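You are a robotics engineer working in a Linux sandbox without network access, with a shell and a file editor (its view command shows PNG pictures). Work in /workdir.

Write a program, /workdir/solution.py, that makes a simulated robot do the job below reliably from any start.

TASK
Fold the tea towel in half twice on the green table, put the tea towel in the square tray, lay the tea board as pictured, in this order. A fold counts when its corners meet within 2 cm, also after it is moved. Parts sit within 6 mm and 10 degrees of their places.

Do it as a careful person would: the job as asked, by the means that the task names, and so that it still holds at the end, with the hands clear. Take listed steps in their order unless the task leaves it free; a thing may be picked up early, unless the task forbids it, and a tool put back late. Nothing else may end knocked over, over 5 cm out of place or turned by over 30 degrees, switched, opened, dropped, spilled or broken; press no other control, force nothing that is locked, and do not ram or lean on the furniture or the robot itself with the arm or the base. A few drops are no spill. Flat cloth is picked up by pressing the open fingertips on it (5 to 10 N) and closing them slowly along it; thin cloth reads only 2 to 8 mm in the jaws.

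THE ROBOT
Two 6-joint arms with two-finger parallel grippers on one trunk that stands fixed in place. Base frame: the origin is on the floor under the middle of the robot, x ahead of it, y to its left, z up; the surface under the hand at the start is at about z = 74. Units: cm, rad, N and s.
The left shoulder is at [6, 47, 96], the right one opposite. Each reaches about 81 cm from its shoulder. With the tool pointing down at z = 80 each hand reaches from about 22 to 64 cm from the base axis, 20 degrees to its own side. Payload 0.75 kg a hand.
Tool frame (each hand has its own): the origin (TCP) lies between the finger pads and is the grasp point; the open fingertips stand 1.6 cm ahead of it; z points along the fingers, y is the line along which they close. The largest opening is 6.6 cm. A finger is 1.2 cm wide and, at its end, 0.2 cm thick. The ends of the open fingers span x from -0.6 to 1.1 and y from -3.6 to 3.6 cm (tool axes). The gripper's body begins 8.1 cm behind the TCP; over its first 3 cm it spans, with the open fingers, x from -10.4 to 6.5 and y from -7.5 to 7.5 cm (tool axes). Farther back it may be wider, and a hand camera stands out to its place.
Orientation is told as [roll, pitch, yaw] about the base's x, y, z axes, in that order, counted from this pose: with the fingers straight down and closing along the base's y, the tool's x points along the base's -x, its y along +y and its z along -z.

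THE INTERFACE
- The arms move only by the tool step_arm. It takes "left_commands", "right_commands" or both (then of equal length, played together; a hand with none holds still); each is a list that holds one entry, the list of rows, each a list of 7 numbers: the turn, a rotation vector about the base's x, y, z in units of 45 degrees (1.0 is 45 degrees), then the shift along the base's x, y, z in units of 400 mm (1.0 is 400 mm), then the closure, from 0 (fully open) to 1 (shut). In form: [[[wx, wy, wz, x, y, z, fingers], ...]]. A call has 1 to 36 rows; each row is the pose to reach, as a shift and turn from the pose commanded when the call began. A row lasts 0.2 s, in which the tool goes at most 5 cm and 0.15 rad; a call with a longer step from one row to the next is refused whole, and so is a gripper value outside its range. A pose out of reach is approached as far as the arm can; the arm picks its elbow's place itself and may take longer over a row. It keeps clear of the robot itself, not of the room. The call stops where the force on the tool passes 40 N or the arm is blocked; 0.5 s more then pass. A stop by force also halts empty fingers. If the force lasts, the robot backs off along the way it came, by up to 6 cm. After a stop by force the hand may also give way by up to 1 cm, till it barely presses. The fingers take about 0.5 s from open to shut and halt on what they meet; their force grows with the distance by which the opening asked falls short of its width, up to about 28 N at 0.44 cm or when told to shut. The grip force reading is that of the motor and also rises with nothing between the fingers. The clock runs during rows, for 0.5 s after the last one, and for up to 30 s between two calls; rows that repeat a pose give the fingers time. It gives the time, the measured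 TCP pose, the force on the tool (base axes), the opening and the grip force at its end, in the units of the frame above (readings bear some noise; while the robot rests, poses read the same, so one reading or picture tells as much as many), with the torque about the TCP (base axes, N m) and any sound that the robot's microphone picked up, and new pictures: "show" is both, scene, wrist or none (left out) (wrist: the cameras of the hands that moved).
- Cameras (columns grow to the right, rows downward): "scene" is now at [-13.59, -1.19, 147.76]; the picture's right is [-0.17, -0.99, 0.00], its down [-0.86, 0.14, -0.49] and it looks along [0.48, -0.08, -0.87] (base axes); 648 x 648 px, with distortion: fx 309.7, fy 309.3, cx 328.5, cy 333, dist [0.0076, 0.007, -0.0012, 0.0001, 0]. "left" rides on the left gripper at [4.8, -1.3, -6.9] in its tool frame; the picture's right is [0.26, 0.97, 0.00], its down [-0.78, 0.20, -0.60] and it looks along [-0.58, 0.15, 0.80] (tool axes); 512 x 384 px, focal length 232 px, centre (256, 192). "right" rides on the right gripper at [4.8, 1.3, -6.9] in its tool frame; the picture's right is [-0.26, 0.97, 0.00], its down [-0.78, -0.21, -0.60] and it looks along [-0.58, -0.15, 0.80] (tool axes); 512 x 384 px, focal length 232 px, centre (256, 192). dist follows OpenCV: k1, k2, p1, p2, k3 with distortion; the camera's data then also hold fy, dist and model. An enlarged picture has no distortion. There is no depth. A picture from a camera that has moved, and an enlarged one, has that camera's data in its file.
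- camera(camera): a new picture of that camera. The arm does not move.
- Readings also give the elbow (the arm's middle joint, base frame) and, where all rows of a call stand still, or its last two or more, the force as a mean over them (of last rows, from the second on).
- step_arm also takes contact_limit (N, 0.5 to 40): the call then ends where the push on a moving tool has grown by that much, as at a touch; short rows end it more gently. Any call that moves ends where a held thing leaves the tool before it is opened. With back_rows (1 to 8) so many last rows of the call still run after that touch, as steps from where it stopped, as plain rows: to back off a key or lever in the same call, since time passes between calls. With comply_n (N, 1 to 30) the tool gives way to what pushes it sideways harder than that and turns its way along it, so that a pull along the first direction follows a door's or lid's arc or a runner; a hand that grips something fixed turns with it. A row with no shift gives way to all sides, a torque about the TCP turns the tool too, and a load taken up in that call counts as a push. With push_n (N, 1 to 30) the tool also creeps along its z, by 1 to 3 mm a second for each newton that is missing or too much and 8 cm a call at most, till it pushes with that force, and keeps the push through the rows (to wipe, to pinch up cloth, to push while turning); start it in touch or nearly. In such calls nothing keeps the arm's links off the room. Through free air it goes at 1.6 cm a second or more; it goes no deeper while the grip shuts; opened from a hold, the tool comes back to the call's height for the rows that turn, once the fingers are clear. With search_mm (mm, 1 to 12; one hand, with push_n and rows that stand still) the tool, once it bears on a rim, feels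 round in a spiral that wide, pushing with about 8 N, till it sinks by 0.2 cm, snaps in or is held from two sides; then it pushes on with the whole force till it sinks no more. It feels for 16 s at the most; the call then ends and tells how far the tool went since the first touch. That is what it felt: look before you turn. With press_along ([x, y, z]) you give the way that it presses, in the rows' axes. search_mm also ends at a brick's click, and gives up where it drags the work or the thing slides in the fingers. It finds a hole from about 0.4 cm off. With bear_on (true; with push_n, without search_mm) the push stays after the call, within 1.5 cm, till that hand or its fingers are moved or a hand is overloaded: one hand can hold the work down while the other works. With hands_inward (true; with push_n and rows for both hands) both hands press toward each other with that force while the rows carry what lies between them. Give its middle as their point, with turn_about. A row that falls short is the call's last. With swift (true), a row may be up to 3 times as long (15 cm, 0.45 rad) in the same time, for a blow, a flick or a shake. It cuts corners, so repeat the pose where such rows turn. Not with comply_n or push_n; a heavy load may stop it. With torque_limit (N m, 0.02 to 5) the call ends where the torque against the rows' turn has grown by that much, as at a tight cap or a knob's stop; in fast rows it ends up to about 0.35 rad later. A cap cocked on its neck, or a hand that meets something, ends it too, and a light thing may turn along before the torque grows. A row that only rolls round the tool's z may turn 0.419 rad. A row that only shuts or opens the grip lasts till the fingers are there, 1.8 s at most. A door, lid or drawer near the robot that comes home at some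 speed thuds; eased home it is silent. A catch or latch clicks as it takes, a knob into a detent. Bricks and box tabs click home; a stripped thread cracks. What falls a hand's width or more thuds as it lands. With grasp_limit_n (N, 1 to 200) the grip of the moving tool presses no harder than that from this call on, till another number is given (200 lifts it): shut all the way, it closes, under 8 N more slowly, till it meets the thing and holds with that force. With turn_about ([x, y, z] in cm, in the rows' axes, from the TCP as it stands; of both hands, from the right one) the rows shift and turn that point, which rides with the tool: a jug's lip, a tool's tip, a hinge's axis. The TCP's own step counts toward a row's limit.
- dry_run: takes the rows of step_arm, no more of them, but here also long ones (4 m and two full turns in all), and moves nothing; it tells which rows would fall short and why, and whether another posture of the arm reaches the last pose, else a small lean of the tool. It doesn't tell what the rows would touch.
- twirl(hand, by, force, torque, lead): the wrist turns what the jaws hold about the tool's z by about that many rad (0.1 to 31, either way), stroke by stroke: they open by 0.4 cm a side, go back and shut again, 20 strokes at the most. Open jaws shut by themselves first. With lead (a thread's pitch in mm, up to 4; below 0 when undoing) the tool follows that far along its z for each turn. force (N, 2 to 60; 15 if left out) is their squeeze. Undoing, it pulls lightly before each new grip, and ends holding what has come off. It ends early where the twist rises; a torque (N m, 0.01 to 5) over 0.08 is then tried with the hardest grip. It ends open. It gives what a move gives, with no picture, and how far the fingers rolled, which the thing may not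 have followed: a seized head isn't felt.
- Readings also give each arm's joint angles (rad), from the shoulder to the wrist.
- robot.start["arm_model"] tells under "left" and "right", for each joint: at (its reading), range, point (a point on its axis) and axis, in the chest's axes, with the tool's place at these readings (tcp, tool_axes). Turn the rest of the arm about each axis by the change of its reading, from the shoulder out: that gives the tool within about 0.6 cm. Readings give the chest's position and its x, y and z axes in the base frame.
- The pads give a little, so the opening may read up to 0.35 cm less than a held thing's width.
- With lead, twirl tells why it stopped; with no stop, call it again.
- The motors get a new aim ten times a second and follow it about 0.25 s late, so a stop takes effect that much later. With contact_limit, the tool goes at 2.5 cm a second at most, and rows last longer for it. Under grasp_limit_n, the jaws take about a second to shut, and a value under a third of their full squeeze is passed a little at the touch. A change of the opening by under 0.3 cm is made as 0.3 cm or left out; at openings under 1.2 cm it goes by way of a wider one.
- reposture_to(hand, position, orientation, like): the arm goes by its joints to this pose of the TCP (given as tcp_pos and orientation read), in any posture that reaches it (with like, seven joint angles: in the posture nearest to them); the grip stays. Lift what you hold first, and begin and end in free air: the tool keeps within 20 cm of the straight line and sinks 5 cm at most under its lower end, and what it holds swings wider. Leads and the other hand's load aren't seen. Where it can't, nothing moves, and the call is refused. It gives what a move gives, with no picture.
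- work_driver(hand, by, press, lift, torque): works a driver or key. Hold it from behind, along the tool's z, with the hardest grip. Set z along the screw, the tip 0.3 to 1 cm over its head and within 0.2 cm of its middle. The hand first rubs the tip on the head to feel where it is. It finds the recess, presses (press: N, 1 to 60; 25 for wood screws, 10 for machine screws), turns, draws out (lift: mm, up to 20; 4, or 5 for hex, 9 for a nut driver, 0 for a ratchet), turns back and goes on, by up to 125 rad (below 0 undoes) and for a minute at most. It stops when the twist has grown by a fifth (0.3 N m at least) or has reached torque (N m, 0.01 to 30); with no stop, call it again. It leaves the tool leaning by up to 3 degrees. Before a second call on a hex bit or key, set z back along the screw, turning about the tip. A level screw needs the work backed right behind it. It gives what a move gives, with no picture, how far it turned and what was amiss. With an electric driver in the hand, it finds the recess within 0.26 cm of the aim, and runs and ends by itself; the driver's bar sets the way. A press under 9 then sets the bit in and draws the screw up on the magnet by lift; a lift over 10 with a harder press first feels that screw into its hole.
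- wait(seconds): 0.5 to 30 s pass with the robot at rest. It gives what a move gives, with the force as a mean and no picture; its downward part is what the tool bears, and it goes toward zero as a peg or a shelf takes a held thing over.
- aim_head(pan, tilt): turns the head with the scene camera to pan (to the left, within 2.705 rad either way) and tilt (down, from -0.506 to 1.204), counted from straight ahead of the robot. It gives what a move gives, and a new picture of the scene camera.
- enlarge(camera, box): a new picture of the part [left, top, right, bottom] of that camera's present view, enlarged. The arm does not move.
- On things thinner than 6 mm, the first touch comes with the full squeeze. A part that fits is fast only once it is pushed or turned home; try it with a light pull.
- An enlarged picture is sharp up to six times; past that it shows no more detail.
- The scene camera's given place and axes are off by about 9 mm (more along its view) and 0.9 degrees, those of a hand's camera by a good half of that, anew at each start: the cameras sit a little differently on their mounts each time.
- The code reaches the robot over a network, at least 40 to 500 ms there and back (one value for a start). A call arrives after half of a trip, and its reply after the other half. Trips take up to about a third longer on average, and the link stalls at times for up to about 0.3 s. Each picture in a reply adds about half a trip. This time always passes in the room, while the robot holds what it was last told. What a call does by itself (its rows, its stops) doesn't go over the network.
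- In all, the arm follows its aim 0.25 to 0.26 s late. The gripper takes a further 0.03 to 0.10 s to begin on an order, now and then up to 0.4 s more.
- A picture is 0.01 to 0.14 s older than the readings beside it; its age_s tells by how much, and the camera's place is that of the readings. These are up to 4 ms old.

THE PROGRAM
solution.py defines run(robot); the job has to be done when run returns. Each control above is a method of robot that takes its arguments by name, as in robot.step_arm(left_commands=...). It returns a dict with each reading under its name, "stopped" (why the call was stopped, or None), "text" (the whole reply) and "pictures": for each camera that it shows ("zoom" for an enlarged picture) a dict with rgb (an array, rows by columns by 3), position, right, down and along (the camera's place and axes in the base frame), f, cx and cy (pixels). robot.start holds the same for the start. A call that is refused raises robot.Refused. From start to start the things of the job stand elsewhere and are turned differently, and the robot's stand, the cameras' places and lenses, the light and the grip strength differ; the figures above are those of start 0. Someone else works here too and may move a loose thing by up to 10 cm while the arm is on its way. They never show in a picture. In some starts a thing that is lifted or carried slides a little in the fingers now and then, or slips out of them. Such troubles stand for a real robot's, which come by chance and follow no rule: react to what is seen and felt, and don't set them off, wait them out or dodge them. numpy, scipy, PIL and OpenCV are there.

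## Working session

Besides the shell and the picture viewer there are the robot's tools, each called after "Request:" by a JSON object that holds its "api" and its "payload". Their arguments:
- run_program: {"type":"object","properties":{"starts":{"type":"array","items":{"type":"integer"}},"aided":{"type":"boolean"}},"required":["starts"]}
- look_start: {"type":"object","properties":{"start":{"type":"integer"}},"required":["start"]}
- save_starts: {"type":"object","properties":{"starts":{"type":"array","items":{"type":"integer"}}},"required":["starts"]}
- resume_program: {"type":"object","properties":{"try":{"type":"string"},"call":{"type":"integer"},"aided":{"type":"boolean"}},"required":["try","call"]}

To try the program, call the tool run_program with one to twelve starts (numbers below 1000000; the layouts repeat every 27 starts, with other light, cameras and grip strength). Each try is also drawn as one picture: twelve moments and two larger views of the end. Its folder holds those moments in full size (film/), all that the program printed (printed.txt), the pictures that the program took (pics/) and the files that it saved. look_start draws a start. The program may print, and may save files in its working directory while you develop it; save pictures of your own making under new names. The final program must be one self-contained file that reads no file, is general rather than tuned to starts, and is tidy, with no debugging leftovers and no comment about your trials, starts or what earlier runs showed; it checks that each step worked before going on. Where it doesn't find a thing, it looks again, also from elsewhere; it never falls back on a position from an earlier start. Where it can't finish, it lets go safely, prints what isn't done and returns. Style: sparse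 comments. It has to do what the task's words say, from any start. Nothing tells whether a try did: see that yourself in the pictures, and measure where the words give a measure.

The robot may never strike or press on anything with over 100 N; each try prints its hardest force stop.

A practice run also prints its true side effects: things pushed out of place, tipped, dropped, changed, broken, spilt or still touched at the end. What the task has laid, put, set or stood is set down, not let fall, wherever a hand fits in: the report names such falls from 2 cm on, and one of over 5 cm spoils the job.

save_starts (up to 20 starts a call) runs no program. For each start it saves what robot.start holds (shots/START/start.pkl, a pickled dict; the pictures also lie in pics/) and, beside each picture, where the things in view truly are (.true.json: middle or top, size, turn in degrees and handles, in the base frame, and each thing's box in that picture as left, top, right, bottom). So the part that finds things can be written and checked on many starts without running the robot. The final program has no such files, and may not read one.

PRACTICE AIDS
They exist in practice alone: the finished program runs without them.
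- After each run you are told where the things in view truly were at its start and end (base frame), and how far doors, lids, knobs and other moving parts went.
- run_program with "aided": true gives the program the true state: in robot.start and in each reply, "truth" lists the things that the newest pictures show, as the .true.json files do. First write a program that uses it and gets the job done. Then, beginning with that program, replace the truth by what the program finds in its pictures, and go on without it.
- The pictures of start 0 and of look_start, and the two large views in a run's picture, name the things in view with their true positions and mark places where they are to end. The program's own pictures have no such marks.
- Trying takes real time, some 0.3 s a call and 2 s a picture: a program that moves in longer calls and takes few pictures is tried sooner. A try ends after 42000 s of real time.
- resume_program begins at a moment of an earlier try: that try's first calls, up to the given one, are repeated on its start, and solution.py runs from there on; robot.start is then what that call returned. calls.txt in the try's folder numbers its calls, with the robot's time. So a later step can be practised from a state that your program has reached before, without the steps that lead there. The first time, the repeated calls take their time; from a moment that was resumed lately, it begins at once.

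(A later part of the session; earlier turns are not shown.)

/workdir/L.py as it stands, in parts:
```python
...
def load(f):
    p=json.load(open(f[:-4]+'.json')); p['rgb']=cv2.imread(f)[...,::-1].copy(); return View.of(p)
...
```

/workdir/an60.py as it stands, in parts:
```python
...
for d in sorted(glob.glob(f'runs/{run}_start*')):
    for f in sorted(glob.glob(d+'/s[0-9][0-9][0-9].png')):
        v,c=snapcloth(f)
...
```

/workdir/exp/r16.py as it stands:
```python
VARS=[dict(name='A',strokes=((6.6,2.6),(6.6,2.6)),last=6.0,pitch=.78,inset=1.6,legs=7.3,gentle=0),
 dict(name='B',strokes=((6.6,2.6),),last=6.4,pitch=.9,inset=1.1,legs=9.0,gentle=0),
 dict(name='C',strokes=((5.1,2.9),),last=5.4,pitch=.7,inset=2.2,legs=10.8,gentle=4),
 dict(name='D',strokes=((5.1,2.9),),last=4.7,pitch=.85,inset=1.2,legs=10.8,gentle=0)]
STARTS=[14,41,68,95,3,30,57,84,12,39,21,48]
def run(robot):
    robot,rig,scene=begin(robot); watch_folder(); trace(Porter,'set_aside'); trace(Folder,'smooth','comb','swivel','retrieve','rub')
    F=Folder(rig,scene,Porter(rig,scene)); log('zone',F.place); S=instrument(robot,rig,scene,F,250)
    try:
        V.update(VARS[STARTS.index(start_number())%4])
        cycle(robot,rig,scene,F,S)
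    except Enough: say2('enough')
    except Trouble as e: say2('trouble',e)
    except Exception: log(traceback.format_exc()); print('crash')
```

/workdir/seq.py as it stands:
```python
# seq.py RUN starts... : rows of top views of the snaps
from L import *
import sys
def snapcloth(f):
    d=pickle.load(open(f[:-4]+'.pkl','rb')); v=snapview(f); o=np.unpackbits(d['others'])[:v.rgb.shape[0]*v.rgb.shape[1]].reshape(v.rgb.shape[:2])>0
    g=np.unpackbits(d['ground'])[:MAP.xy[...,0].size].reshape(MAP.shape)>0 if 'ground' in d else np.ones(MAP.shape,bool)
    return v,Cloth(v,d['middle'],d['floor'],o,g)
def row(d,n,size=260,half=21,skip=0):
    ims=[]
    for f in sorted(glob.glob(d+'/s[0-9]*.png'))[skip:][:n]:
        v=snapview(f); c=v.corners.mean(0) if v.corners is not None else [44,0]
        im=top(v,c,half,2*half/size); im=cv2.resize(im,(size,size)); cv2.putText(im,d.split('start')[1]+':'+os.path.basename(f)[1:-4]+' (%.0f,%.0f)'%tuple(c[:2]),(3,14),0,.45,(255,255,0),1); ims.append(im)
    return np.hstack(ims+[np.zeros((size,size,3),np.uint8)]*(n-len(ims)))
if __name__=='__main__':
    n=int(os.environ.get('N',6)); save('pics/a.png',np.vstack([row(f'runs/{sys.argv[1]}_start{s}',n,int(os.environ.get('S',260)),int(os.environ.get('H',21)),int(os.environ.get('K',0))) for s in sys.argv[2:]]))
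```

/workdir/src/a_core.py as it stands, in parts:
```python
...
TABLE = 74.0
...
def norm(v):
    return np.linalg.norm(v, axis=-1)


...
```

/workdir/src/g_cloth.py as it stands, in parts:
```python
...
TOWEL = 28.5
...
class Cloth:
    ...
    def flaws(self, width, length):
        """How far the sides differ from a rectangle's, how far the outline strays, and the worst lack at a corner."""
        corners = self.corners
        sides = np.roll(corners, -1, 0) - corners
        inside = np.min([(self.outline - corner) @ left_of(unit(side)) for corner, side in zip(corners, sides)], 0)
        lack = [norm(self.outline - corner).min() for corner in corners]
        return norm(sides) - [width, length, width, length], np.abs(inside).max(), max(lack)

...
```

View /workdir/pics/a.png

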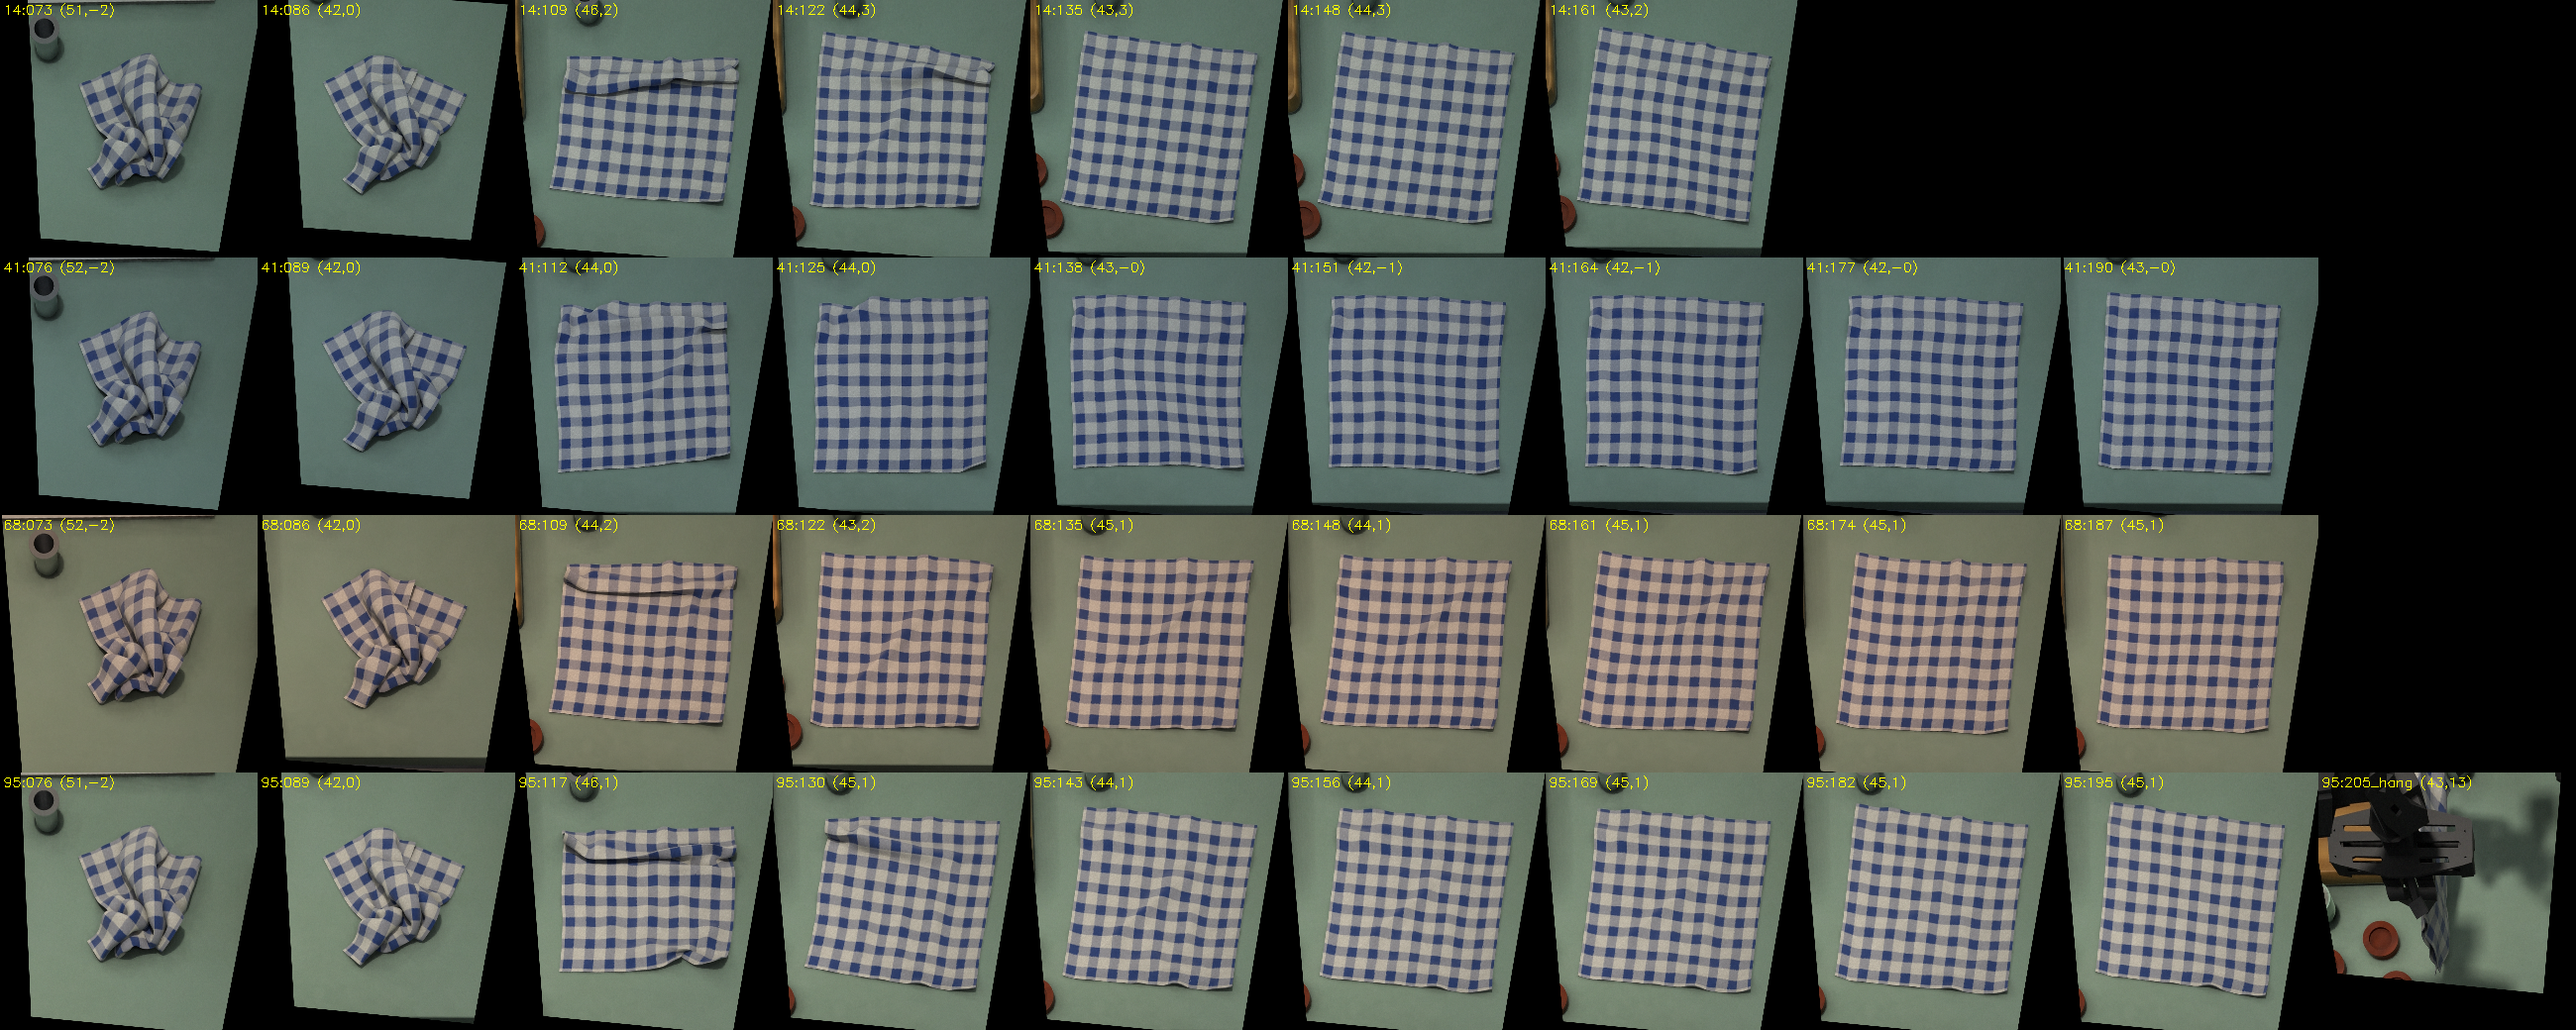

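```bash
cd /workdir; cat src/g_cloth.py; cat L.py; cat dry.py; cat d5.py
```

```text
# ---------------------------------------------------------------- seeing the towel

TOWEL = 28.5
CHECK = 3.45
PACE = 0.25


def printed(u, v):
    """How dark the checks are at places on the towel, counted from its white corner."""
    first, second = (np.clip(0.5 + (0.775 - np.abs((w + 0.45) % CHECK - CHECK / 2)) / 0.2, 0, 1) for w in (u, v))
    return first + second + 1.2 * first * second


def standardised(samples):
    return unit(samples - samples.mean(-1, keepdims=True))


def patch(along, across, step=0.2):
    return Grid((along[0], across[0]), (along[1] + 0.01, across[1] + 0.01), step).xy.reshape(-1, 2)


def left_of(direction):
    return np.stack([-direction[..., 1], direction[..., 0]], -1)


def crossing(first, second):
    """Where two lines meet, each given as a point and a normal."""
    return np.linalg.solve([first[1], second[1]], [first[0] @ first[1], second[0] @ second[1]])


class Cloth:
    """The towel seen from above: its outline, counter-clockwise, and where that is hem and corner."""

    def __init__(self, view, centre, floor, others, ground):
        self.grid = grid = Grid(centre[:2] - 30, centre[:2] + 30, 0.1)
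        red, light, blue = np.moveaxis(grid.rectify(view, view.levels, floor + 0.1), -1, 0)
        self.ink = blue - red - light
        self.mask = towel_patch(view, grid, others, ground[MAP.index(grid.xy)], floor + 0.1)
        if not self.mask.any():
            raise Trouble("the towel is not in sight")
        contours = cv2.findContours(np.uint8(self.mask.T), cv2.RETR_EXTERNAL, cv2.CHAIN_APPROX_NONE)[0]
        points = grid.low + grid.step * max(contours, key=len)[::-1, 0]
        points = ndimage.gaussian_filter1d(points, 1.5, axis=0, mode="wrap")
        way = np.cumsum(norm(points - np.roll(points, 1, 0)))
        self.outline = np.stack([np.interp(np.arange(way[0], way[-1], PACE), way, v) for v in points.T], 1)
        self.tangents = unit(ndimage.gaussian_filter1d(self.outline, 1 / PACE, axis=0, order=1, mode="wrap"))
        self.middle, self.area = grid.xy[self.mask].mean(0), self.mask.sum() * grid.step ** 2

    def likeness(self, origins, directions, points, patterns):
        """How well patches laid at origins along directions match each pattern, at best over small turns and shifts."""
        best = -1.0
        for angle in (-0.14, -0.07, 0.0, 0.07, 0.14):
            along = heading(angle_of(directions) + angle)[:, None]
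            for shift in (-0.15, 0.0, 0.15):
                xy = origins[:, None] + points[:, :1] * along + (points[:, 1:] + shift) * left_of(along)
                seen = sample(self.ink, (xy - self.grid.low)[..., ::-1] / self.grid.step)
                best = np.maximum(best, standardised(seen) @ standardised(patterns).T)
        return best

    @cached_property
    def hems(self):
        """For each point of the outline, its likeness to the towel's white hem and to its blue one."""
        points = patch((-1.9, 1.9), (0.15, 2.95))
        u, v = points.T
        patterns = [printed(u + phase, depth) for depth in (v, TOWEL - v) for phase in np.arange(16) * CHECK / 16]
        return self.likeness(self.outline, self.tangents, points, np.array(patterns)).reshape(-1, 2, 16).max(-1)

    @cached_property
    def tips(self):
        """The outline's sharp points as (index, turn of the outline there, likeness to a corner of the towel)."""
        arm = int(2.2 / PACE)
        onward, back = (unit(np.roll(self.outline, -k, 0) - self.outline) for k in (arm, -arm))
        bend = wrap(angle_of(onward) - angle_of(-back))
        index = np.flatnonzero((bend > 0.7) & (bend == ndimage.maximum_filter1d(bend, 2 * arm + 1, mode="wrap")))
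        points = patch((0.15, 3.0), (0.15, 3.0))
        u, v = points.T
        patterns = np.array([printed(a, b) for a in (u, TOWEL - u) for b in (v, TOWEL - v)])
        along = heading(angle_of(onward + back)[index] - np.pi / 4)
        match = np.max([self.likeness(self.outline[index] + shift * along, along, points, patterns)
                        for shift in (-0.3, -0.15, 0.0)], (0, 2))
        return list(zip(index, bend[index], match))

    def pairs(self, crosswise=0.0):
        """Pairs of outline points to lift the towel by, the best first: (worth, first, second, known to be taut).

        Points on a hem are better than points on a fold, and best if they lie on the same hem.
        Pairs that lie one ahead of the other are worth so much more as crosswise says.
        """
        count, likeness, kind = len(self.outline), self.hems.max(1), self.hems.argmax(1)
        corners, tips = (np.array([index for index, _, match in self.tips if match > least], int) for least in (0.9, 0.72))
        cramped = 4 - np.min(cdist(self.outline, self.outline[tips]), 1, initial=4)
        first, second = np.mgrid[:count:2, :count:2].reshape(2, -1)
        chord, steps = self.outline[second] - self.outline[first], (second - first) % count
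        length, hem = norm(chord), np.clip((likeness - 0.72) / 0.18, 0, 1)
        askew = sum(np.abs(wrap(angle_of(self.tangents[index]) - angle_of(chord))) for index in (first, second))
        hemmed = np.cumsum(np.tile(likeness > 0.85, 2)) * PACE
        hemmed = hemmed[first + steps] - hemmed[first]
        same = ((kind[first] == kind[second]) & (steps * PACE < 27)
                & np.all((corners - first[:, None]) % count > steps[:, None], 1))
        straight = np.clip(1.2 - askew, 0, 1)
        alone = 5 * hem - 1.2 * cramped
        worth = (0.5 * np.minimum(length, 41 - length) + alone[first] + alone[second]
                 + same * hem[first] * hem[second] * (3 + straight * (5 + 0.3 * np.minimum(hemmed, 20))))
        for start, end in zip(corners, np.roll(corners, -1)):
            whole = (end - start) % count
            if norm(self.outline[end] - self.outline[start]) > max(TOWEL - 3.5, whole * PACE - 3.5):
                worth += 6 * ((first - start) % count + steps < whole)
        worth += crosswise * unit(chord)[:, 0] ** 2
        worth[(length < 8) | (length > 26) | (2 * steps > count)] = -np.inf
        taut = same & (straight == 1) & (hemmed > length - 2)
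        while worth.max(initial=-np.inf) > -np.inf:
            best = np.argmax(worth)
            yield worth[best], first[best], second[best], taut[best]
            worth[np.abs(first - first[best]) + np.abs(second - second[best]) < 2.5 / PACE] = -np.inf

    def side(self, outward, low=-0.35, high=0.35):
        """A line along part of the side that faces a direction, as a point and its outward normal."""
        ahead, aside = self.outline @ outward, self.outline @ left_of(outward)
        share = (aside - aside.min()) / np.ptp(aside) - 0.5
        facing = (share > low) & (share < high) & (self.tangents @ left_of(outward) > 0.7)
        points = self.outline[facing & (ahead > np.max(ahead[facing], initial=-np.inf) - 3)]
        if len(points) < 6:
            raise Trouble("the towel has no straight side")
        dx, dy, x, y = cv2.fitLine(np.float32(points), cv2.DIST_L1, 0, 0.01, 0.01)[:, 0].astype(float)
        normal = np.array([dy, -dx])
        return np.array([x, y]), normal * np.sign(normal @ outward)

    @cached_property
    def corners(self):
        """Where the four sides meet: near left, near right, far right, far left."""
        yaw = wrap(4 * enclosing_box(self.outline)[0][2]) / 4
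        sides = [self.side(heading(yaw + quarter * np.pi / 2)) for quarter in (1, 2, 3, 0)]
        return np.array([crossing(sides[k], sides[(k + 1) % 4]) for k in range(4)])

    @cached_property
    def ends(self):
        """For each of the corners, the tip of the outline near it that is most like a corner of the towel."""
        index, _, match = map(np.array, zip(*self.tips))
        return self.outline[index[np.argmax(match - 0.08 * cdist(self.corners, self.outline[index]), 1)]]

    @property
    def is_open(self):
        """Whether it lies spread out but for some pleats."""
        return self.area > 0.76 * TOWEL ** 2 and norm(self.ends - np.roll(self.ends, 1, 0)).min() > TOWEL - 9

    @cached_property
    def ears(self):
        """The corners that are turned over."""
        if not self.is_open:
            return []
        index, _, match = map(np.array, zip(*self.tips))
        lack = cdist(self.corners, self.outline)
        return [k for k in range(4) if 0.85 < lack[k].min() < 6.5 and not np.any((match > 0.88) & (lack[k, index] < 3.5))]

    def flaws(self, width, length):
        """How far the sides differ from a rectangle's, how far the outline strays, and the worst lack at a corner."""
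        corners = self.corners
        sides = np.roll(corners, -1, 0) - corners
        inside = np.min([(self.outline - corner) @ left_of(unit(side)) for corner, side in zip(corners, sides)], 0)
        lack = [norm(self.outline - corner).min() for corner in corners]
        return norm(sides) - [width, length, width, length], np.abs(inside).max(), max(lack)

    def whiteness(self, outward):
        """Near 1 if the side that faces a direction is the white hem, near -1 if the opposite one is."""
        facing = self.tangents @ left_of(outward)
        white, blue = np.maximum(self.hems - 0.75, 0).T
        return np.tanh(np.sum((white - blue) * np.sign(facing) * (np.abs(facing) > 0.9)) / 3)

    def halfway(self, near, far, inward):
        """The middle of a side: there a white stripe ends, as counted from the white hem."""
        along, shifts = unit(far - near), np.arange(-1.7, 1.71, 0.05)
        points = (near + far) / 2 + shifts[:, None] * along
        xy = points[:, None] + np.arange(0.6, 4, 0.1)[:, None] * inward
        rise = np.mean(self.grid.read(self.ink, xy + 0.15 * along) - self.grid.read(self.ink, xy - 0.15 * along), 1)
        middle = points[np.argmax((np.abs(rise) + self.whiteness(-along) * rise) * np.exp(-shifts ** 2 / 3))]
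        rim = self.outline[np.argmin(norm(self.outline - middle))]
        return middle + ((rim - middle) @ inward) * inward

    def middle_line(self):
        """The middles of the left and the right side, and the direction from the one to the other."""
        near_left, near_right, far_right, far_left = self.corners
        across = unit(near_right + far_right - near_left - far_left)
        return [self.halfway(near_left, far_left, across), self.halfway(near_right, far_right, -across)], across
import glob,json,pickle,os
exec(''.join(open(f).read() for f in sorted(glob.glob('/workdir/src/*.py'))))
np.set_printoptions(linewidth=200,suppress=True,precision=2)
def load(f):
    p=json.load(open(f[:-4]+'.json')); p['rgb']=cv2.imread(f)[...,::-1].copy(); return View.of(p)
def save(f,rgb): cv2.imwrite(f,np.ascontiguousarray(rgb[...,::-1]))
def asview(d): return View(d['rgb'],d['f'],d['centre'],d['position'],d['axes'])
def rig_of(d):
    c=pickle.load(open(d+'/calib.pkl','rb')); r=Rig.__new__(Rig); r.errors=c['errors']; r.head_errors=c['head']; r.mount=c['mount']; r.green={k:load(d+f'/pics/000_{k}.png').table_colour() for k in ('scene','left','right')}; return r,c
def snapview(f):
    d=pickle.load(open(f[:-4]+'.pkl','rb')); v=View(cv2.imread(f)[...,::-1].copy(),d['f'],d['centre'],d['position'],d['axes'],d['green']); v.corners=d['corners']; return v
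def top(v,c,half=19,step=.04,z=TABLE+.1,marks=()):
    g=Grid(np.array(c[:2])-half,np.array(c[:2])+half-step/2,step); im=np.ascontiguousarray(g.rectify(v,v.rgb,z))
    for k,p in enumerate(marks):
        i,j=g.index(p); cv2.circle(im,(int(j),int(i)),4,(255,0,0),1)
    return np.ascontiguousarray(im[::-1,::-1])
# dry runs of Folder steps on saved states with a teleporting rig
from L import *
import time,sys
from seq import snapcloth
class FakeRig(Rig):
    def __init__(s):
        s.closure={h:0. for h in HANDS}; s.P={h:(PARK[h],tool(bearing(h,PARK[h]))) for h in HANDS}; s.worst=0; s.rows=0
    def pose(s,h): return s.P[h]
    def opening(s,h): return max(0.4,JAW*(1-s.closure[h]))
    def play(s,tracks,**o):
        for h,r in tracks.items():
            s.P[h]=r[-1][:2]; s.closure[h]=r[-1][2]; s.worst=max(s.worst,*(strain(h,p,a) for p,a,_ in r))
        s.rows+=len(r)
def folder(path):
    d=pickle.load(open(path,'rb')); scene=Scene.__new__(Scene); scene.__dict__.update(d['scene']); rig=scene.rig=FakeRig()
    scene.loose,scene.laid=[[Thing(KINDS[k],f,y,p) for k,f,y,p in d[n]] for n in('loose','laid')]
    F=Folder.__new__(Folder); F.rig,F.scene,F.porter=rig,scene,Porter(rig,scene); F.place=d['place']; F.home=F.place-2.3*AHEAD; F.map_room()
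    f=os.path.dirname(path)+'/s%03d.png'%(d['n']-1); v,cl=snapcloth(f); F.prepare=lambda *a:cl
    return F,cl,v
def states(run,s): return sorted(glob.glob(f'runs/{run}_start{s}/st*.pkl'),key=lambda p:int(p.split('/st')[-1][:-4]))
from dry import *
src=open('exp/r16.py').read(); exec(src[:src.index('def run')])
import re
for s in (14,3,12,21):
    L=open(f'runs/070_start{s}/log.txt').read(); i=L.index('>>> fold1'); st=re.findall(r'STATE (st\d+)',L[:i])
    for var in VARS:
        V.update(var); t=time.time()
        F,cl,v=folder(f'runs/070_start{s}/{st[-2]}.pkl'); c1,g,way=F.plan_halving(cl,'right')
        F,cl,v=folder(f'runs/070_start{s}/{st[-1]}.pkl'); c,g=F.plan_ridge(*cl.middle_line()); ends=[]
        fo=F.follow; F.follow=lambda st,**k:(k.get('speed')==1.8 and ends.extend(np.round([(p+a@PAD)[2]-TABLE for x in st[-3:] for p,a in x.values()],1)),fo(st,**k))[1]
        print(s,var['name'],round(c1,1),way and way[0],round(c,1),[x.pitch for x in g.values()],round(hand_gap(poses(g)),1),F.fold_again(cl),round(F.rig.worst,2),np.array(ends),round(time.time()-t),flush=True)
```

```bash
cd /workdir; cat src/d_scene.py
```

```text
# ---------------------------------------------------------------- what stands where

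TRAY_SIZE = np.array([21.5, 21.5])
TRAY_FLOOR, TRAY_RIM, BOARD_RIM = TABLE + 0.5, TABLE + 3.0, TABLE + 2.2
SQUARE = np.array([[1.0, 1.0], [-1.0, 1.0], [-1.0, -1.0], [1.0, -1.0]]) / 2
FOLDING_SIZE = np.array([36.0, 33.0])
MAP = Grid(*WORK_AREA, 0.4)
OWN_BODY = 82.3 * (MAP.xy[..., 0] < 18.3)


def within(place, size, xy):
    return np.all(np.abs((xy[..., :2] - place[:2]) @ rz(place[2])[:2, :2]) <= size / 2, -1)


def enclosing_box(points):
    """Place (x, y, yaw) and size of the least rectangle round some points, with its shorter side first."""
    centre, size, degrees = cv2.minAreaRect(np.float32(points))
    return np.append(centre, np.radians(degrees + 90 * (size[0] > size[1]))), np.sort(size)


def wooden_box(view, size):
    grid = Grid(*WORK_AREA, 0.15)
    wood = grown(shrunk(grid.rectify(view, view.tones["wood"], TABLE + 1.3) > 0.5, 1), 1)
    broad = grown(shrunk(ndimage.binary_fill_holes(grown(wood, 3)), 17), 22)
    for part in (wood & broad, wood):
        labels, _ = ndimage.label(grown(part, 3))
        for label in np.flatnonzero(np.bincount(labels[part]) * grid.step ** 2 > 100):
            place, sides = enclosing_box(grid.outline(part & (labels == label)))
            if np.all((sides > size - 1.5) & (sides < size + 3.5)):
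                return place
    return None


def towel_patch(view, grid, others, ground, z):
    """The cells that the towel covers: its checks, and the white between them."""
    cloth, blue, navy, lit = (ground & (grid.rectify(view, view.tones[tone] * ~others, z) > 0.5)
                              for tone in ("cloth", "blue", "navy", "lit"))
    checked = np.min([grid.ring_mean(mask, 0, 4.5) for mask in (navy, blue & ~navy & lit, cloth & ~blue)], 0)
    if checked.max() < 0.07:
        return np.zeros(grid.shape, bool)
    speck = 0.25 / grid.step
    near = grid.distance_to(grown(shrunk(blue, speck), speck)) < 2.2
    labels, _ = ndimage.label(near & shrunk(grown(cloth, speck), speck))
    totals = np.bincount(labels[checked > checked.max() / 2])
    return ndimage.binary_fill_holes(labels == 1 + np.argmax(totals[1:]))


class Scene:
    """The board, the tray, the tea things, the towel and whatever else is in the way, as last seen."""

    def __init__(self, rig, board, view):
        self.rig, self.board, self.tray = rig, board, None
        self.board_box = wooden_box(view, BOARD_SIZE)
        self.loose, self.laid = [], []
        self.study(view)

    def survey(self):
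        self.rig.park()
        self.study(self.rig.calibrated("scene", self.rig.raw_panorama()))

    def study(self, view):
        self.view = view
        self.follow_board(wooden_box(view, BOARD_SIZE))
        tray = wooden_box(view, TRAY_SIZE)
        self.tray = self.tray if tray is None else tray
        if self.tray is None:
            raise Trouble("the tray is not in sight")
        self.loose = []
        known = self.spot(view, *WORK_AREA)
        self.ground = self.table_top(view)
        self.towel = towel_patch(view, MAP, known, self.ground, TABLE + 0.3)
        for place, size, top in ((self.board, BOARD_SIZE, BOARD_RIM), (self.tray, TRAY_SIZE, TRAY_RIM)):
            box = on_board(place, SQUARE * (size + 0.6))
            known |= fill_hull(np.zeros(known.shape, np.uint8), view.project(np.r_[at(box, TABLE), at(box, top)])) > 0
        self.map_clutter(view, known)

    def follow_board(self, box):
        if box is None or self.board_box is None:
            return
        turned = wrap(2 * (box[2] - self.board_box[2])) / 2
        if norm(box[:2] - self.board_box[:2]) > 0.4 or abs(turned) > 0.03:
            motion = np.append(box[:2], turned)
            for thing in self.laid:
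                thing.foot = on_board(motion, thing.foot - at(self.board_box, 0.0))
                thing.yaw += turned
            self.board = np.append(on_board(motion, self.board[:2] - self.board_box[:2]), self.board[2] + turned)
            self.board_box = box

    def missing(self, kind):
        return kind.count - sum(thing.kind is kind for thing in self.loose + self.laid)

    def pixels_of_things(self, view):
        pixels = np.zeros(view.rgb.shape[:2], bool)
        for thing in self.laid + self.loose:
            pixels |= silhouette(view, thing) > 0
        return pixels

    def spot(self, view, low, high):
        """Add the things that a view shows and that are not known yet; gives the pixels of all known ones."""
        known = self.pixels_of_things(view)
        found = [thing for kind in KINDS if self.missing(kind) for thing in find(view, kind, low, high, TABLE)]
        for thing in found:
            thing.proof -= 0.15 * (thing.kind is LID)
        for thing in sorted(found, key=lambda thing: -thing.proof):
            pixels = silhouette(view, thing) > 0
            if thing.proof > 0.6 and self.missing(thing.kind) and known[pixels].mean() < 0.5:
                rim = thing.kind.rims[0][1]
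                raised = at(view.on_plane(view.project(thing.foot + rim * UP), DECK + rim), DECK)
                if within(self.board, BOARD_SIZE, raised):
                    thing.foot = raised
                self.loose.append(thing)
                known |= pixels
        return grown(known, 3)

    def table_top(self, view):
        green = shrunk(MAP.rectify(view, view.tones["green"] * view.tones["lit"], TABLE) > 0.5, 2)
        labels, _ = ndimage.label(green)
        green &= np.bincount(labels[green], minlength=labels.max() + 1)[labels] > 300
        top = np.argwhere(grown(green, 2) | within(self.board, BOARD_SIZE, MAP.xy))[:, ::-1]
        return fill_hull(np.zeros(MAP.shape, np.uint8), top) > 0

    def front_edge(self, y):
        column = MAP.index([0, y])[1]
        return MAP.xy[np.argmax(self.ground[:, column]), column, 0]

    def map_clutter(self, view, known):
        """The heights of unknown things, as far as their silhouettes allow."""
        strange = np.float32(grown(shrunk((view.tones["green"] == 0) & ~known, 2), 2))
        column = shrunk(self.ground, 3) & (MAP.rectify(view, view.tones["seen"], TABLE) > 0.5)
        rise = np.zeros(MAP.shape)
        for height in np.arange(0.3, 16):
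            column &= MAP.rectify(view, 1 - strange, TABLE + height) < 0.5
            rise += column
        self.clutter = TABLE + np.where(grown(self.towel, 2), 0, np.where(rise > 15, 30, np.minimum(rise, 8)))

    def floor(self, xy):
        if within(self.board, BOARD_SIZE, xy):
            return DECK
        return TRAY_FLOOR if within(self.tray, TRAY_SIZE, xy) else TABLE

    def heights(self, without=(), towel=4.0):
        heights = TABLE + self.towel * np.minimum(0.5 + MAP.distance_to(~self.towel), towel)
        heights = np.max([heights, self.clutter, OWN_BODY], 0)
        for place, size, rim, floor in ((self.board, BOARD_SIZE, BOARD_RIM, DECK),
                                        (self.tray, TRAY_SIZE, TRAY_RIM, TRAY_FLOOR)):
            level = np.where(within(place, size - 1.8, MAP.xy), floor, rim)
            heights = np.maximum(heights, level * within(place, size, MAP.xy))
        for thing in self.loose + self.laid:
            if thing not in without:
                heights = np.maximum(heights, np.maximum(body_heights(thing), limb_heights(thing)))
        return heights

    def folding_place(self):
        """The middle of the patch of table that suits both hands best and needs the least clearing."""
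        window = tuple(int(side / MAP.step) | 1 for side in FOLDING_SIZE[::-1])
        blocked = (self.heights(self.loose, towel=0) > TABLE) | ~self.ground
        cost = 300 * (1 - cv2.blur(np.float32(~blocked), window, borderType=cv2.BORDER_CONSTANT))
        cost += 0.2 * np.abs(MAP.xy[..., 0] - 44) + 0.1 * np.abs(MAP.xy[..., 1])
        for thing in self.loose:
            cost += 0.5 * within(at(thing.foot, 0.0), FOLDING_SIZE + 2 * thing.kind.span, MAP.xy)
        return MAP.peak(-cv2.GaussianBlur(cost, (0, 0), 1.5))


def body_heights(thing):
    radii, heights = np.array(thing.kind.outline[::-1]).T
    widest = np.argmax(radii) + 1
    distance = norm(MAP.xy - thing.foot[:2])
    return (thing.foot[2] + np.interp(distance, radii[:widest], heights[:widest])) * (distance < radii.max())


def limb_heights(thing):
    limbs = thing.kind is POT and within(np.append(thing.foot[:2], thing.yaw), np.array([13.0, 1.2]), MAP.xy)
    return (thing.foot[2] + 5.3) * limbs * np.ones(MAP.shape)
```

```bash
cd /workdir; cat > fl.py <<'E'
from L import *
from seq import snapcloth
import sys,re
rows=[]
for d in sorted(glob.glob('runs/07[012]_start*')):
    for f in sorted(glob.glob(d+'/s[0-9][0-9][0-9].png')):
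        p=pickle.load(open(f[:-4]+'.pkl','rb')); c=p['corners']
        if c is None: continue
        s=np.sort(cdist(c,c)[np.triu_indices(4,1)])
        if s[0]<24.5: continue
        v,cl=snapcloth(f)
        try:
            sd,stray,lack=cl.flaws(TOWEL,TOWEL); e=TOWEL-norm(cl.ends-np.roll(cl.ends,1,0))
            rows.append((TOWEL-s[0],f[5:-4].replace('_start',' '),c[:,2].max()-TABLE,p and cl.area/TOWEL**2,e.max(),-sd.min(),stray,lack,cl.ears))
        except Exception as ex: print(f,ex)
pickle.dump(rows,open('data/fl.pkl','wb'))
print(len(rows))
for r in sorted(rows): print('%.1f %-14s z%.1f a%.2f ends %.1f fit %.1f stray %.1f lack %.1f'%r[:8],r[8] or '')
E
timeout 550 python3 fl.py | awk 'NR==1 || ($1>=0.75 && $1<2.9)' | head -120
```

```text
123
0.8 072 41/s151    z1.0 a0.97 ends 1.5 fit 1.2 stray 0.6 lack 0.8 
0.8 071 3/s156     z0.1 a0.98 ends 0.8 fit 1.2 stray 0.4 lack 0.5 
0.8 072 95/s182    z0.9 a0.98 ends 1.3 fit 0.7 stray 0.6 lack 0.8 
0.8 070 17/s127    z0.2 a0.98 ends 0.9 fit 0.8 stray 0.7 lack 0.8 
0.8 071 2/s176     z0.1 a0.97 ends 1.1 fit 0.8 stray 0.4 lack 0.4 
0.8 070 14/s135    z0.7 a0.98 ends 1.3 fit 0.9 stray 0.4 lack 0.5 
0.8 072 84/s169    z0.1 a0.98 ends 1.0 fit 0.8 stray 0.5 lack 0.6 
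0.8 072 48/s156    z0.2 a0.99 ends 0.9 fit 0.8 stray 0.4 lack 0.2 
0.8 071 8/s171     z0.2 a0.99 ends 0.9 fit 0.7 stray 0.5 lack 0.5 
0.8 070 3/s154     z0.1 a0.98 ends 0.8 fit 0.7 stray 0.6 lack 0.7 
0.8 071 21/s161    z0.2 a0.99 ends 0.8 fit 1.1 stray 0.4 lack 0.4 
0.8 071 0/s165     z0.5 a0.99 ends 0.7 fit 0.9 stray 0.3 lack 0.3 
0.8 072 14/s161    z1.0 a0.97 ends 1.5 fit 1.5 stray 0.5 lack 0.5 
0.8 072 41/s190    z0.9 a0.98 ends 1.5 fit 0.8 stray 0.6 lack 0.5 
0.8 072 68/s161    z0.8 a0.96 ends 1.2 fit 1.3 stray 0.7 lack 0.9 
0.8 072 57/s168    z0.1 a0.97 ends 0.9 fit 1.2 stray 0.6 lack 0.7 
0.8 070 5/s272     z0.3 a0.97 ends 1.0 fit 0.8 stray 0.4 lack 0.6 
0.9 070 7/s166     z0.2 a0.99 ends 1.0 fit 0.5 stray 0.5 lack 0.6 
0.9 071 4/s204     z0.4 a0.96 ends 0.7 fit 1.2 stray 0.6 lack 0.3 
0.9 072 84/s182    z0.1 a0.98 ends 1.0 fit 0.9 stray 0.6 lack 0.7 
0.9 071 4/s191     z0.6 a0.96 ends 0.7 fit 0.9 stray 0.8 lack 0.3 
0.9 071 14/s123    z0.9 a0.97 ends 1.0 fit 1.1 stray 0.5 lack 0.5 
0.9 072 12/s119    z0.5 a0.99 ends 0.6 fit 0.6 stray 0.4 lack 0.6 
0.9 072 57/s142    z0.1 a0.97 ends 1.2 fit 1.2 stray 0.9 lack 1.0 
0.9 070 6/s171     z0.4 a1.00 ends 1.0 fit 0.3 stray 0.4 lack 0.5 
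0.9 071 21/s135    z0.2 a0.98 ends 1.0 fit 0.7 stray 0.4 lack 0.5 
0.9 072 30/s166    z0.1 a0.97 ends 1.2 fit 0.9 stray 0.5 lack 0.6 
0.9 072 48/s143    z0.2 a0.98 ends 1.1 fit 1.0 stray 0.4 lack 0.4 
0.9 072 57/s155    z0.1 a0.98 ends 1.2 fit 0.9 stray 0.6 lack 0.7 
0.9 072 68/s148    z0.8 a0.95 ends 1.0 fit 1.1 stray 0.5 lack 0.5 
1.0 072 41/s164    z1.1 a0.97 ends 1.5 fit 1.1 stray 0.6 lack 0.9 
1.0 072 41/s177    z0.9 a0.97 ends 1.3 fit 0.6 stray 0.6 lack 0.7 
1.0 072 68/s187    z0.8 a0.97 ends 1.5 fit 1.2 stray 0.5 lack 0.7 
1.0 071 8/s184     z0.2 a0.97 ends 1.1 fit 1.0 stray 0.4 lack 0.4 
1.0 071 2/s163     z0.1 a0.97 ends 1.1 fit 1.3 stray 0.5 lack 0.5 
1.0 070 7/s153     z0.2 a0.99 ends 1.0 fit 0.6 stray 0.5 lack 0.6 
1.0 072 41/s125    z1.5 a0.97 ends 1.8 fit 0.9 stray 1.1 lack 1.5 [1, 3]
1.0 072 84/s195    z0.1 a0.99 ends 1.1 fit 0.7 stray 0.6 lack 0.7 
1.0 072 68/s135    z1.1 a0.95 ends 1.2 fit 0.9 stray 0.6 lack 0.7 
1.0 071 18/s142    z0.2 a0.98 ends 1.2 fit 1.0 stray 0.4 lack 0.4 
1.0 072 95/s156    z0.8 a0.97 ends 1.2 fit 0.8 stray 0.5 lack 0.7 
1.0 072 68/s174    z0.7 a0.95 ends 1.4 fit 1.0 stray 0.7 lack 0.7 
1.1 071 9/s164     z0.5 a0.99 ends 1.4 fit 0.9 stray 0.6 lack 0.8 
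1.1 071 2/s150     z0.1 a0.96 ends 1.3 fit 0.9 stray 0.7 lack 0.6 
1.1 072 30/s153    z0.1 a0.97 ends 1.2 fit 1.1 stray 0.4 lack 0.5 
1.1 072 30/s192    z0.1 a0.98 ends 1.1 fit 1.0 stray 0.5 lack 0.5 
1.1 071 18/s155    z0.2 a0.99 ends 1.9 fit 0.6 stray 0.5 lack 0.7 
1.1 070 12/s119    z0.1 a0.99 ends 1.3 fit 1.1 stray 0.4 lack 0.5 
1.1 072 95/s169    z0.9 a0.97 ends 1.2 fit 0.7 stray 0.4 lack 0.6 
1.2 072 41/s138    z1.1 a0.95 ends 2.0 fit 1.9 stray 0.8 lack 1.1 [3]
1.2 070 21/s136    z0.1 a0.98 ends 1.3 fit 1.2 stray 0.5 lack 0.6 
1.2 072 30/s179    z0.1 a0.97 ends 1.5 fit 0.9 stray 0.6 lack 0.7 
1.2 070 1/s227     z0.3 a0.98 ends 1.3 fit 1.1 stray 0.5 lack 0.5 
1.3 072 95/s143    z1.2 a0.96 ends 2.0 fit 1.2 stray 0.5 lack 0.6 
1.3 070 1/s183     z0.1 a0.98 ends 1.4 fit 1.2 stray 0.7 lack 0.8 
1.4 072 84/s156    z0.1 a0.98 ends 1.5 fit 0.7 stray 0.6 lack 0.7 
1.4 071 2/s137     z0.1 a0.96 ends 1.3 fit 1.5 stray 0.5 lack 0.3 
1.4 072 21/s168    z1.1 a0.97 ends 1.5 fit 1.0 stray 1.1 lack 1.1 
1.4 072 21/s181    z1.1 a0.97 ends 1.4 fit 1.0 stray 0.4 lack 0.7 
1.5 072 3/s154     z0.1 a0.97 ends 1.7 fit 0.9 stray 0.5 lack 0.6 
1.5 071 18/s129    z0.2 a0.97 ends 1.7 fit 1.2 stray 0.7 lack 0.9 
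1.5 070 8/s158     z0.3 a0.97 ends 1.7 fit 1.6 stray 0.4 lack 0.5 
1.6 071 21/s122    z0.2 a0.98 ends 1.7 fit 0.9 stray 0.6 lack 0.7 
1.7 071 9/s151     z0.5 a0.97 ends 1.9 fit 1.4 stray 0.6 lack 0.8 
1.7 070 21/s123    z0.1 a0.97 ends 1.7 fit 1.1 stray 0.5 lack 0.6 
1.7 072 39/s104    z0.2 a0.97 ends 1.7 fit 0.8 stray 1.0 lack 1.2 [3]
1.7 071 8/s158     z0.2 a0.98 ends 1.7 fit 0.6 stray 0.6 lack 0.8 
1.8 072 68/s122    z1.1 a0.96 ends 2.1 fit 1.1 stray 0.7 lack 0.9 [2]
1.9 070 2/s141     z0.2 a0.94 ends 2.1 fit 1.8 stray 1.4 lack 0.6 
2.2 072 84/s143    z0.1 a0.96 ends 2.3 fit 2.1 stray 0.6 lack 0.7 
2.2 071 4/s178     z0.2 a0.98 ends 2.2 fit 0.8 stray 1.1 lack 1.4 [2]
2.2 072 3/s141     z0.4 a0.96 ends 2.4 fit 2.0 stray 0.5 lack 0.7 
2.3 070 14/s122    z0.7 a0.94 ends 2.5 fit 2.8 stray 0.5 lack 0.6 
2.3 071 3/s143     z0.1 a0.96 ends 2.5 fit 1.7 stray 0.5 lack 0.6 
2.4 070 6/s158     z0.5 a0.97 ends 2.7 fit 2.5 stray 0.5 lack 0.6 
2.4 072 12/s106    z1.4 a0.96 ends 2.5 fit 1.4 stray 0.7 lack 1.0 [3]
2.5 072 30/s140    z0.3 a0.95 ends 2.6 fit 2.0 stray 0.5 lack 0.7 
2.6 072 57/s129    z0.1 a0.94 ends 2.5 fit 1.8 stray 1.1 lack 1.2 [3]
2.7 070 5/s259     z0.1 a0.89 ends 2.8 fit 3.6 stray 2.3 lack 0.7 
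```

```bash
cd /workdir; python3 - <<'E'
import cv2,numpy as np
a=cv2.imread('start0/pics/000_left.png'); print(a.shape)
b=cv2.imread('runs/072_start39/s158_gathL.png'); print(b.shape)
def g(c): c=c.astype(np.float32); return np.clip((c/np.percentile(c,98))**.5*255,0,255).astype(np.uint8)
im=np.hstack([cv2.resize(g(a),(1024,768),interpolation=cv2.INTER_CUBIC),cv2.resize(g(b),(1024,768),interpolation=cv2.INTER_CUBIC)])
cv2.imwrite('pics/a.png',im)
E
grep -n "STATE\|>>>\|abs\|tips" runs/072_start39/log.txt | tail -22 | cut -c1-170; grep -n "abs\|tips" runs/072_start{3,30,12}/log.txt | cut -c1-170 | grep -v "1[0-9]\.[0-9]*\]))\]" | tail -32
```

```text
(384, 512, 3)
(384, 512, 3)
25:STATE st092 call 92 t 160.1
31:STATE st105 call 105 t 181.0
38:STATE st118 call 118 t 201.2
42:>>> flat after 4 t 201.2 [28.1, 28.4, 28.5, 28.6, 39.9, 40.5]
45:STATE st131 call 131 t 220.5
51:      tips [('left', array([28.99, 12.13, 16.44])), ('right', array([54.41, 12.17, 16.23]))]
54:      tips [('left', array([28.94, -8.38,  1.02])), ('right', array([54.54, -8.66,  1.26]))]
59:STATE st151 call 151 t 259.4
61:>>> fold1 right near T-A [-0.1  0.4  0.2] far U-B [-0.1  0.4  0.1] top 1.3
64:      tips [('left', array([41.46,  3.32,  0.47])), ('right', array([41.64, -7.82,  0.48]))]
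66:      abs TU 42.22 24.5 AB 42.32 24.7
70:      tips [('left', array([41.67,  3.16,  0.47])), ('right', array([41.76, -7.6 ,  0.5 ]))]
72:      abs TU 41.97 19.8 AB 42.57 20.6
75:      tips [('left', array([25.9 , 11.48, 12.26])), ('right', array([25.75, -0.07, 12.26]))]
77:      abs TU 25.57 2.6 AB 25.37 1.8
80:      tips [('left', array([41.53, 11.24,  3.41])), ('right', array([41.9 ,  0.03,  1.55]))]
82:      abs TU 32.67 0.8 AB 32.02 -0.7
86:STATE st182 call 182 t 309.4
88:>>> fold2 B 1.9 T(0.1,-0.5,z0.7) A(0.1,-0.4,z0.6) B(0.7,1.1,z0.2) U(-0.8,-0.1,z0.3) top 2.1
92:STATE st197 call 197 t 333.1
99:STATE st214 call 214 t 365.1
101:>>> tray 3.1 T(-1.3,-0.8,z1.1) A(0.3,-0.5,z1.2) B(1.1,1.1,z0.8) U(-0.1,0.2,z0.6) top 3.2
runs/072_start3/log.txt:61:      tips [('left', array([28.99, -7.93,  1.14])), ('right', array([54.38, -8.15,  1.39]))]
runs/072_start3/log.txt:73:      tips [('left', array([41.4 ,  3.22,  0.49])), ('right', array([42.11, -7.25,  0.51]))]
runs/072_start3/log.txt:75:      abs TU 41.51 24.5 AB 41.91 24.5
runs/072_start3/log.txt:80:      tips [('left', array([41.54,  3.06,  0.47])), ('right', array([42.08, -7.36,  0.51]))]
runs/072_start3/log.txt:82:      abs TU 41.66 21.0 AB 42.16 21.0
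runs/072_start3/log.txt:87:      tips [('left', array([41.8 ,  2.77,  0.48])), ('right', array([42.68, -6.83,  0.48]))]
runs/072_start3/log.txt:89:      abs TU 42.71 16.7 AB 43.26 17.4
runs/072_start3/log.txt:94:      abs TU 25.36 3.0 AB 26.06 4.2
runs/072_start3/log.txt:97:      tips [('left', array([38.59,  4.9 ,  1.37])), ('right', array([38.61, -4.94,  1.13]))]
runs/072_start3/log.txt:99:      abs TU 32.81 3.1 AB 31.81 0.9
runs/072_start30/log.txt:75:      tips [('left', array([29.2 , -7.93,  1.05])), ('right', array([54.24, -8.33,  1.07]))]
runs/072_start30/log.txt:85:      tips [('left', array([41.62,  3.75,  0.52])), ('right', array([41.29, -7.31,  0.45]))]
runs/072_start30/log.txt:87:      abs TU 41.74 24.6 AB 41.74 24.6
runs/072_start30/log.txt:92:      tips [('left', array([41.69,  3.37,  0.54])), ('right', array([41.62, -6.94,  0.51]))]
runs/072_start30/log.txt:94:      abs TU 41.99 18.1 AB 42.34 18.8
runs/072_start30/log.txt:99:      abs TU 24.74 2.6 AB 24.94 2.4
runs/072_start30/log.txt:102:      tips [('left', array([41.68,  5.28,  1.32])), ('right', array([41.62, -5.38,  1.22]))]
runs/072_start30/log.txt:104:      abs TU 32.19 -0.9 AB 31.19 -2.9
runs/072_start12/log.txt:54:      tips [('left', array([29.01, -8.41,  1.21])), ('right', array([54.27, -8.78,  1.21]))]
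runs/072_start12/log.txt:66:      tips [('left', array([41.84,  2.77,  0.43])), ('right', array([42.28, -7.54,  0.51]))]
runs/072_start12/log.txt:68:      abs TU 42.13 24.6 AB 42.73 24.8
runs/072_start12/log.txt:72:      tips [('left', array([41.59,  2.71,  0.46])), ('right', array([42.05, -7.72,  0.5 ]))]
runs/072_start12/log.txt:74:      abs TU 42.43 20.6 AB 43.08 20.9
runs/072_start12/log.txt:78:      tips [('left', array([41.83,  2.46,  0.4 ])), ('right', array([42.38, -7.42,  0.51]))]
runs/072_start12/log.txt:80:      abs TU 42.48 15.9 AB 43.33 16.6
runs/072_start12/log.txt:83:      tips [('left', array([29.05, 10.99, 10.96])), ('right', array([28.82,  0.09, 10.8 ]))]
runs/072_start12/log.txt:85:      abs TU 28.83 1.6 AB 28.28 -0.1
runs/072_start12/log.txt:88:      tips [('left', array([42.04, 10.96,  2.65])), ('right', array([42.21,  0.65,  1.1 ]))]
runs/072_start12/log.txt:90:      abs TU 34.88 -0.9 AB 33.98 -2.9
```

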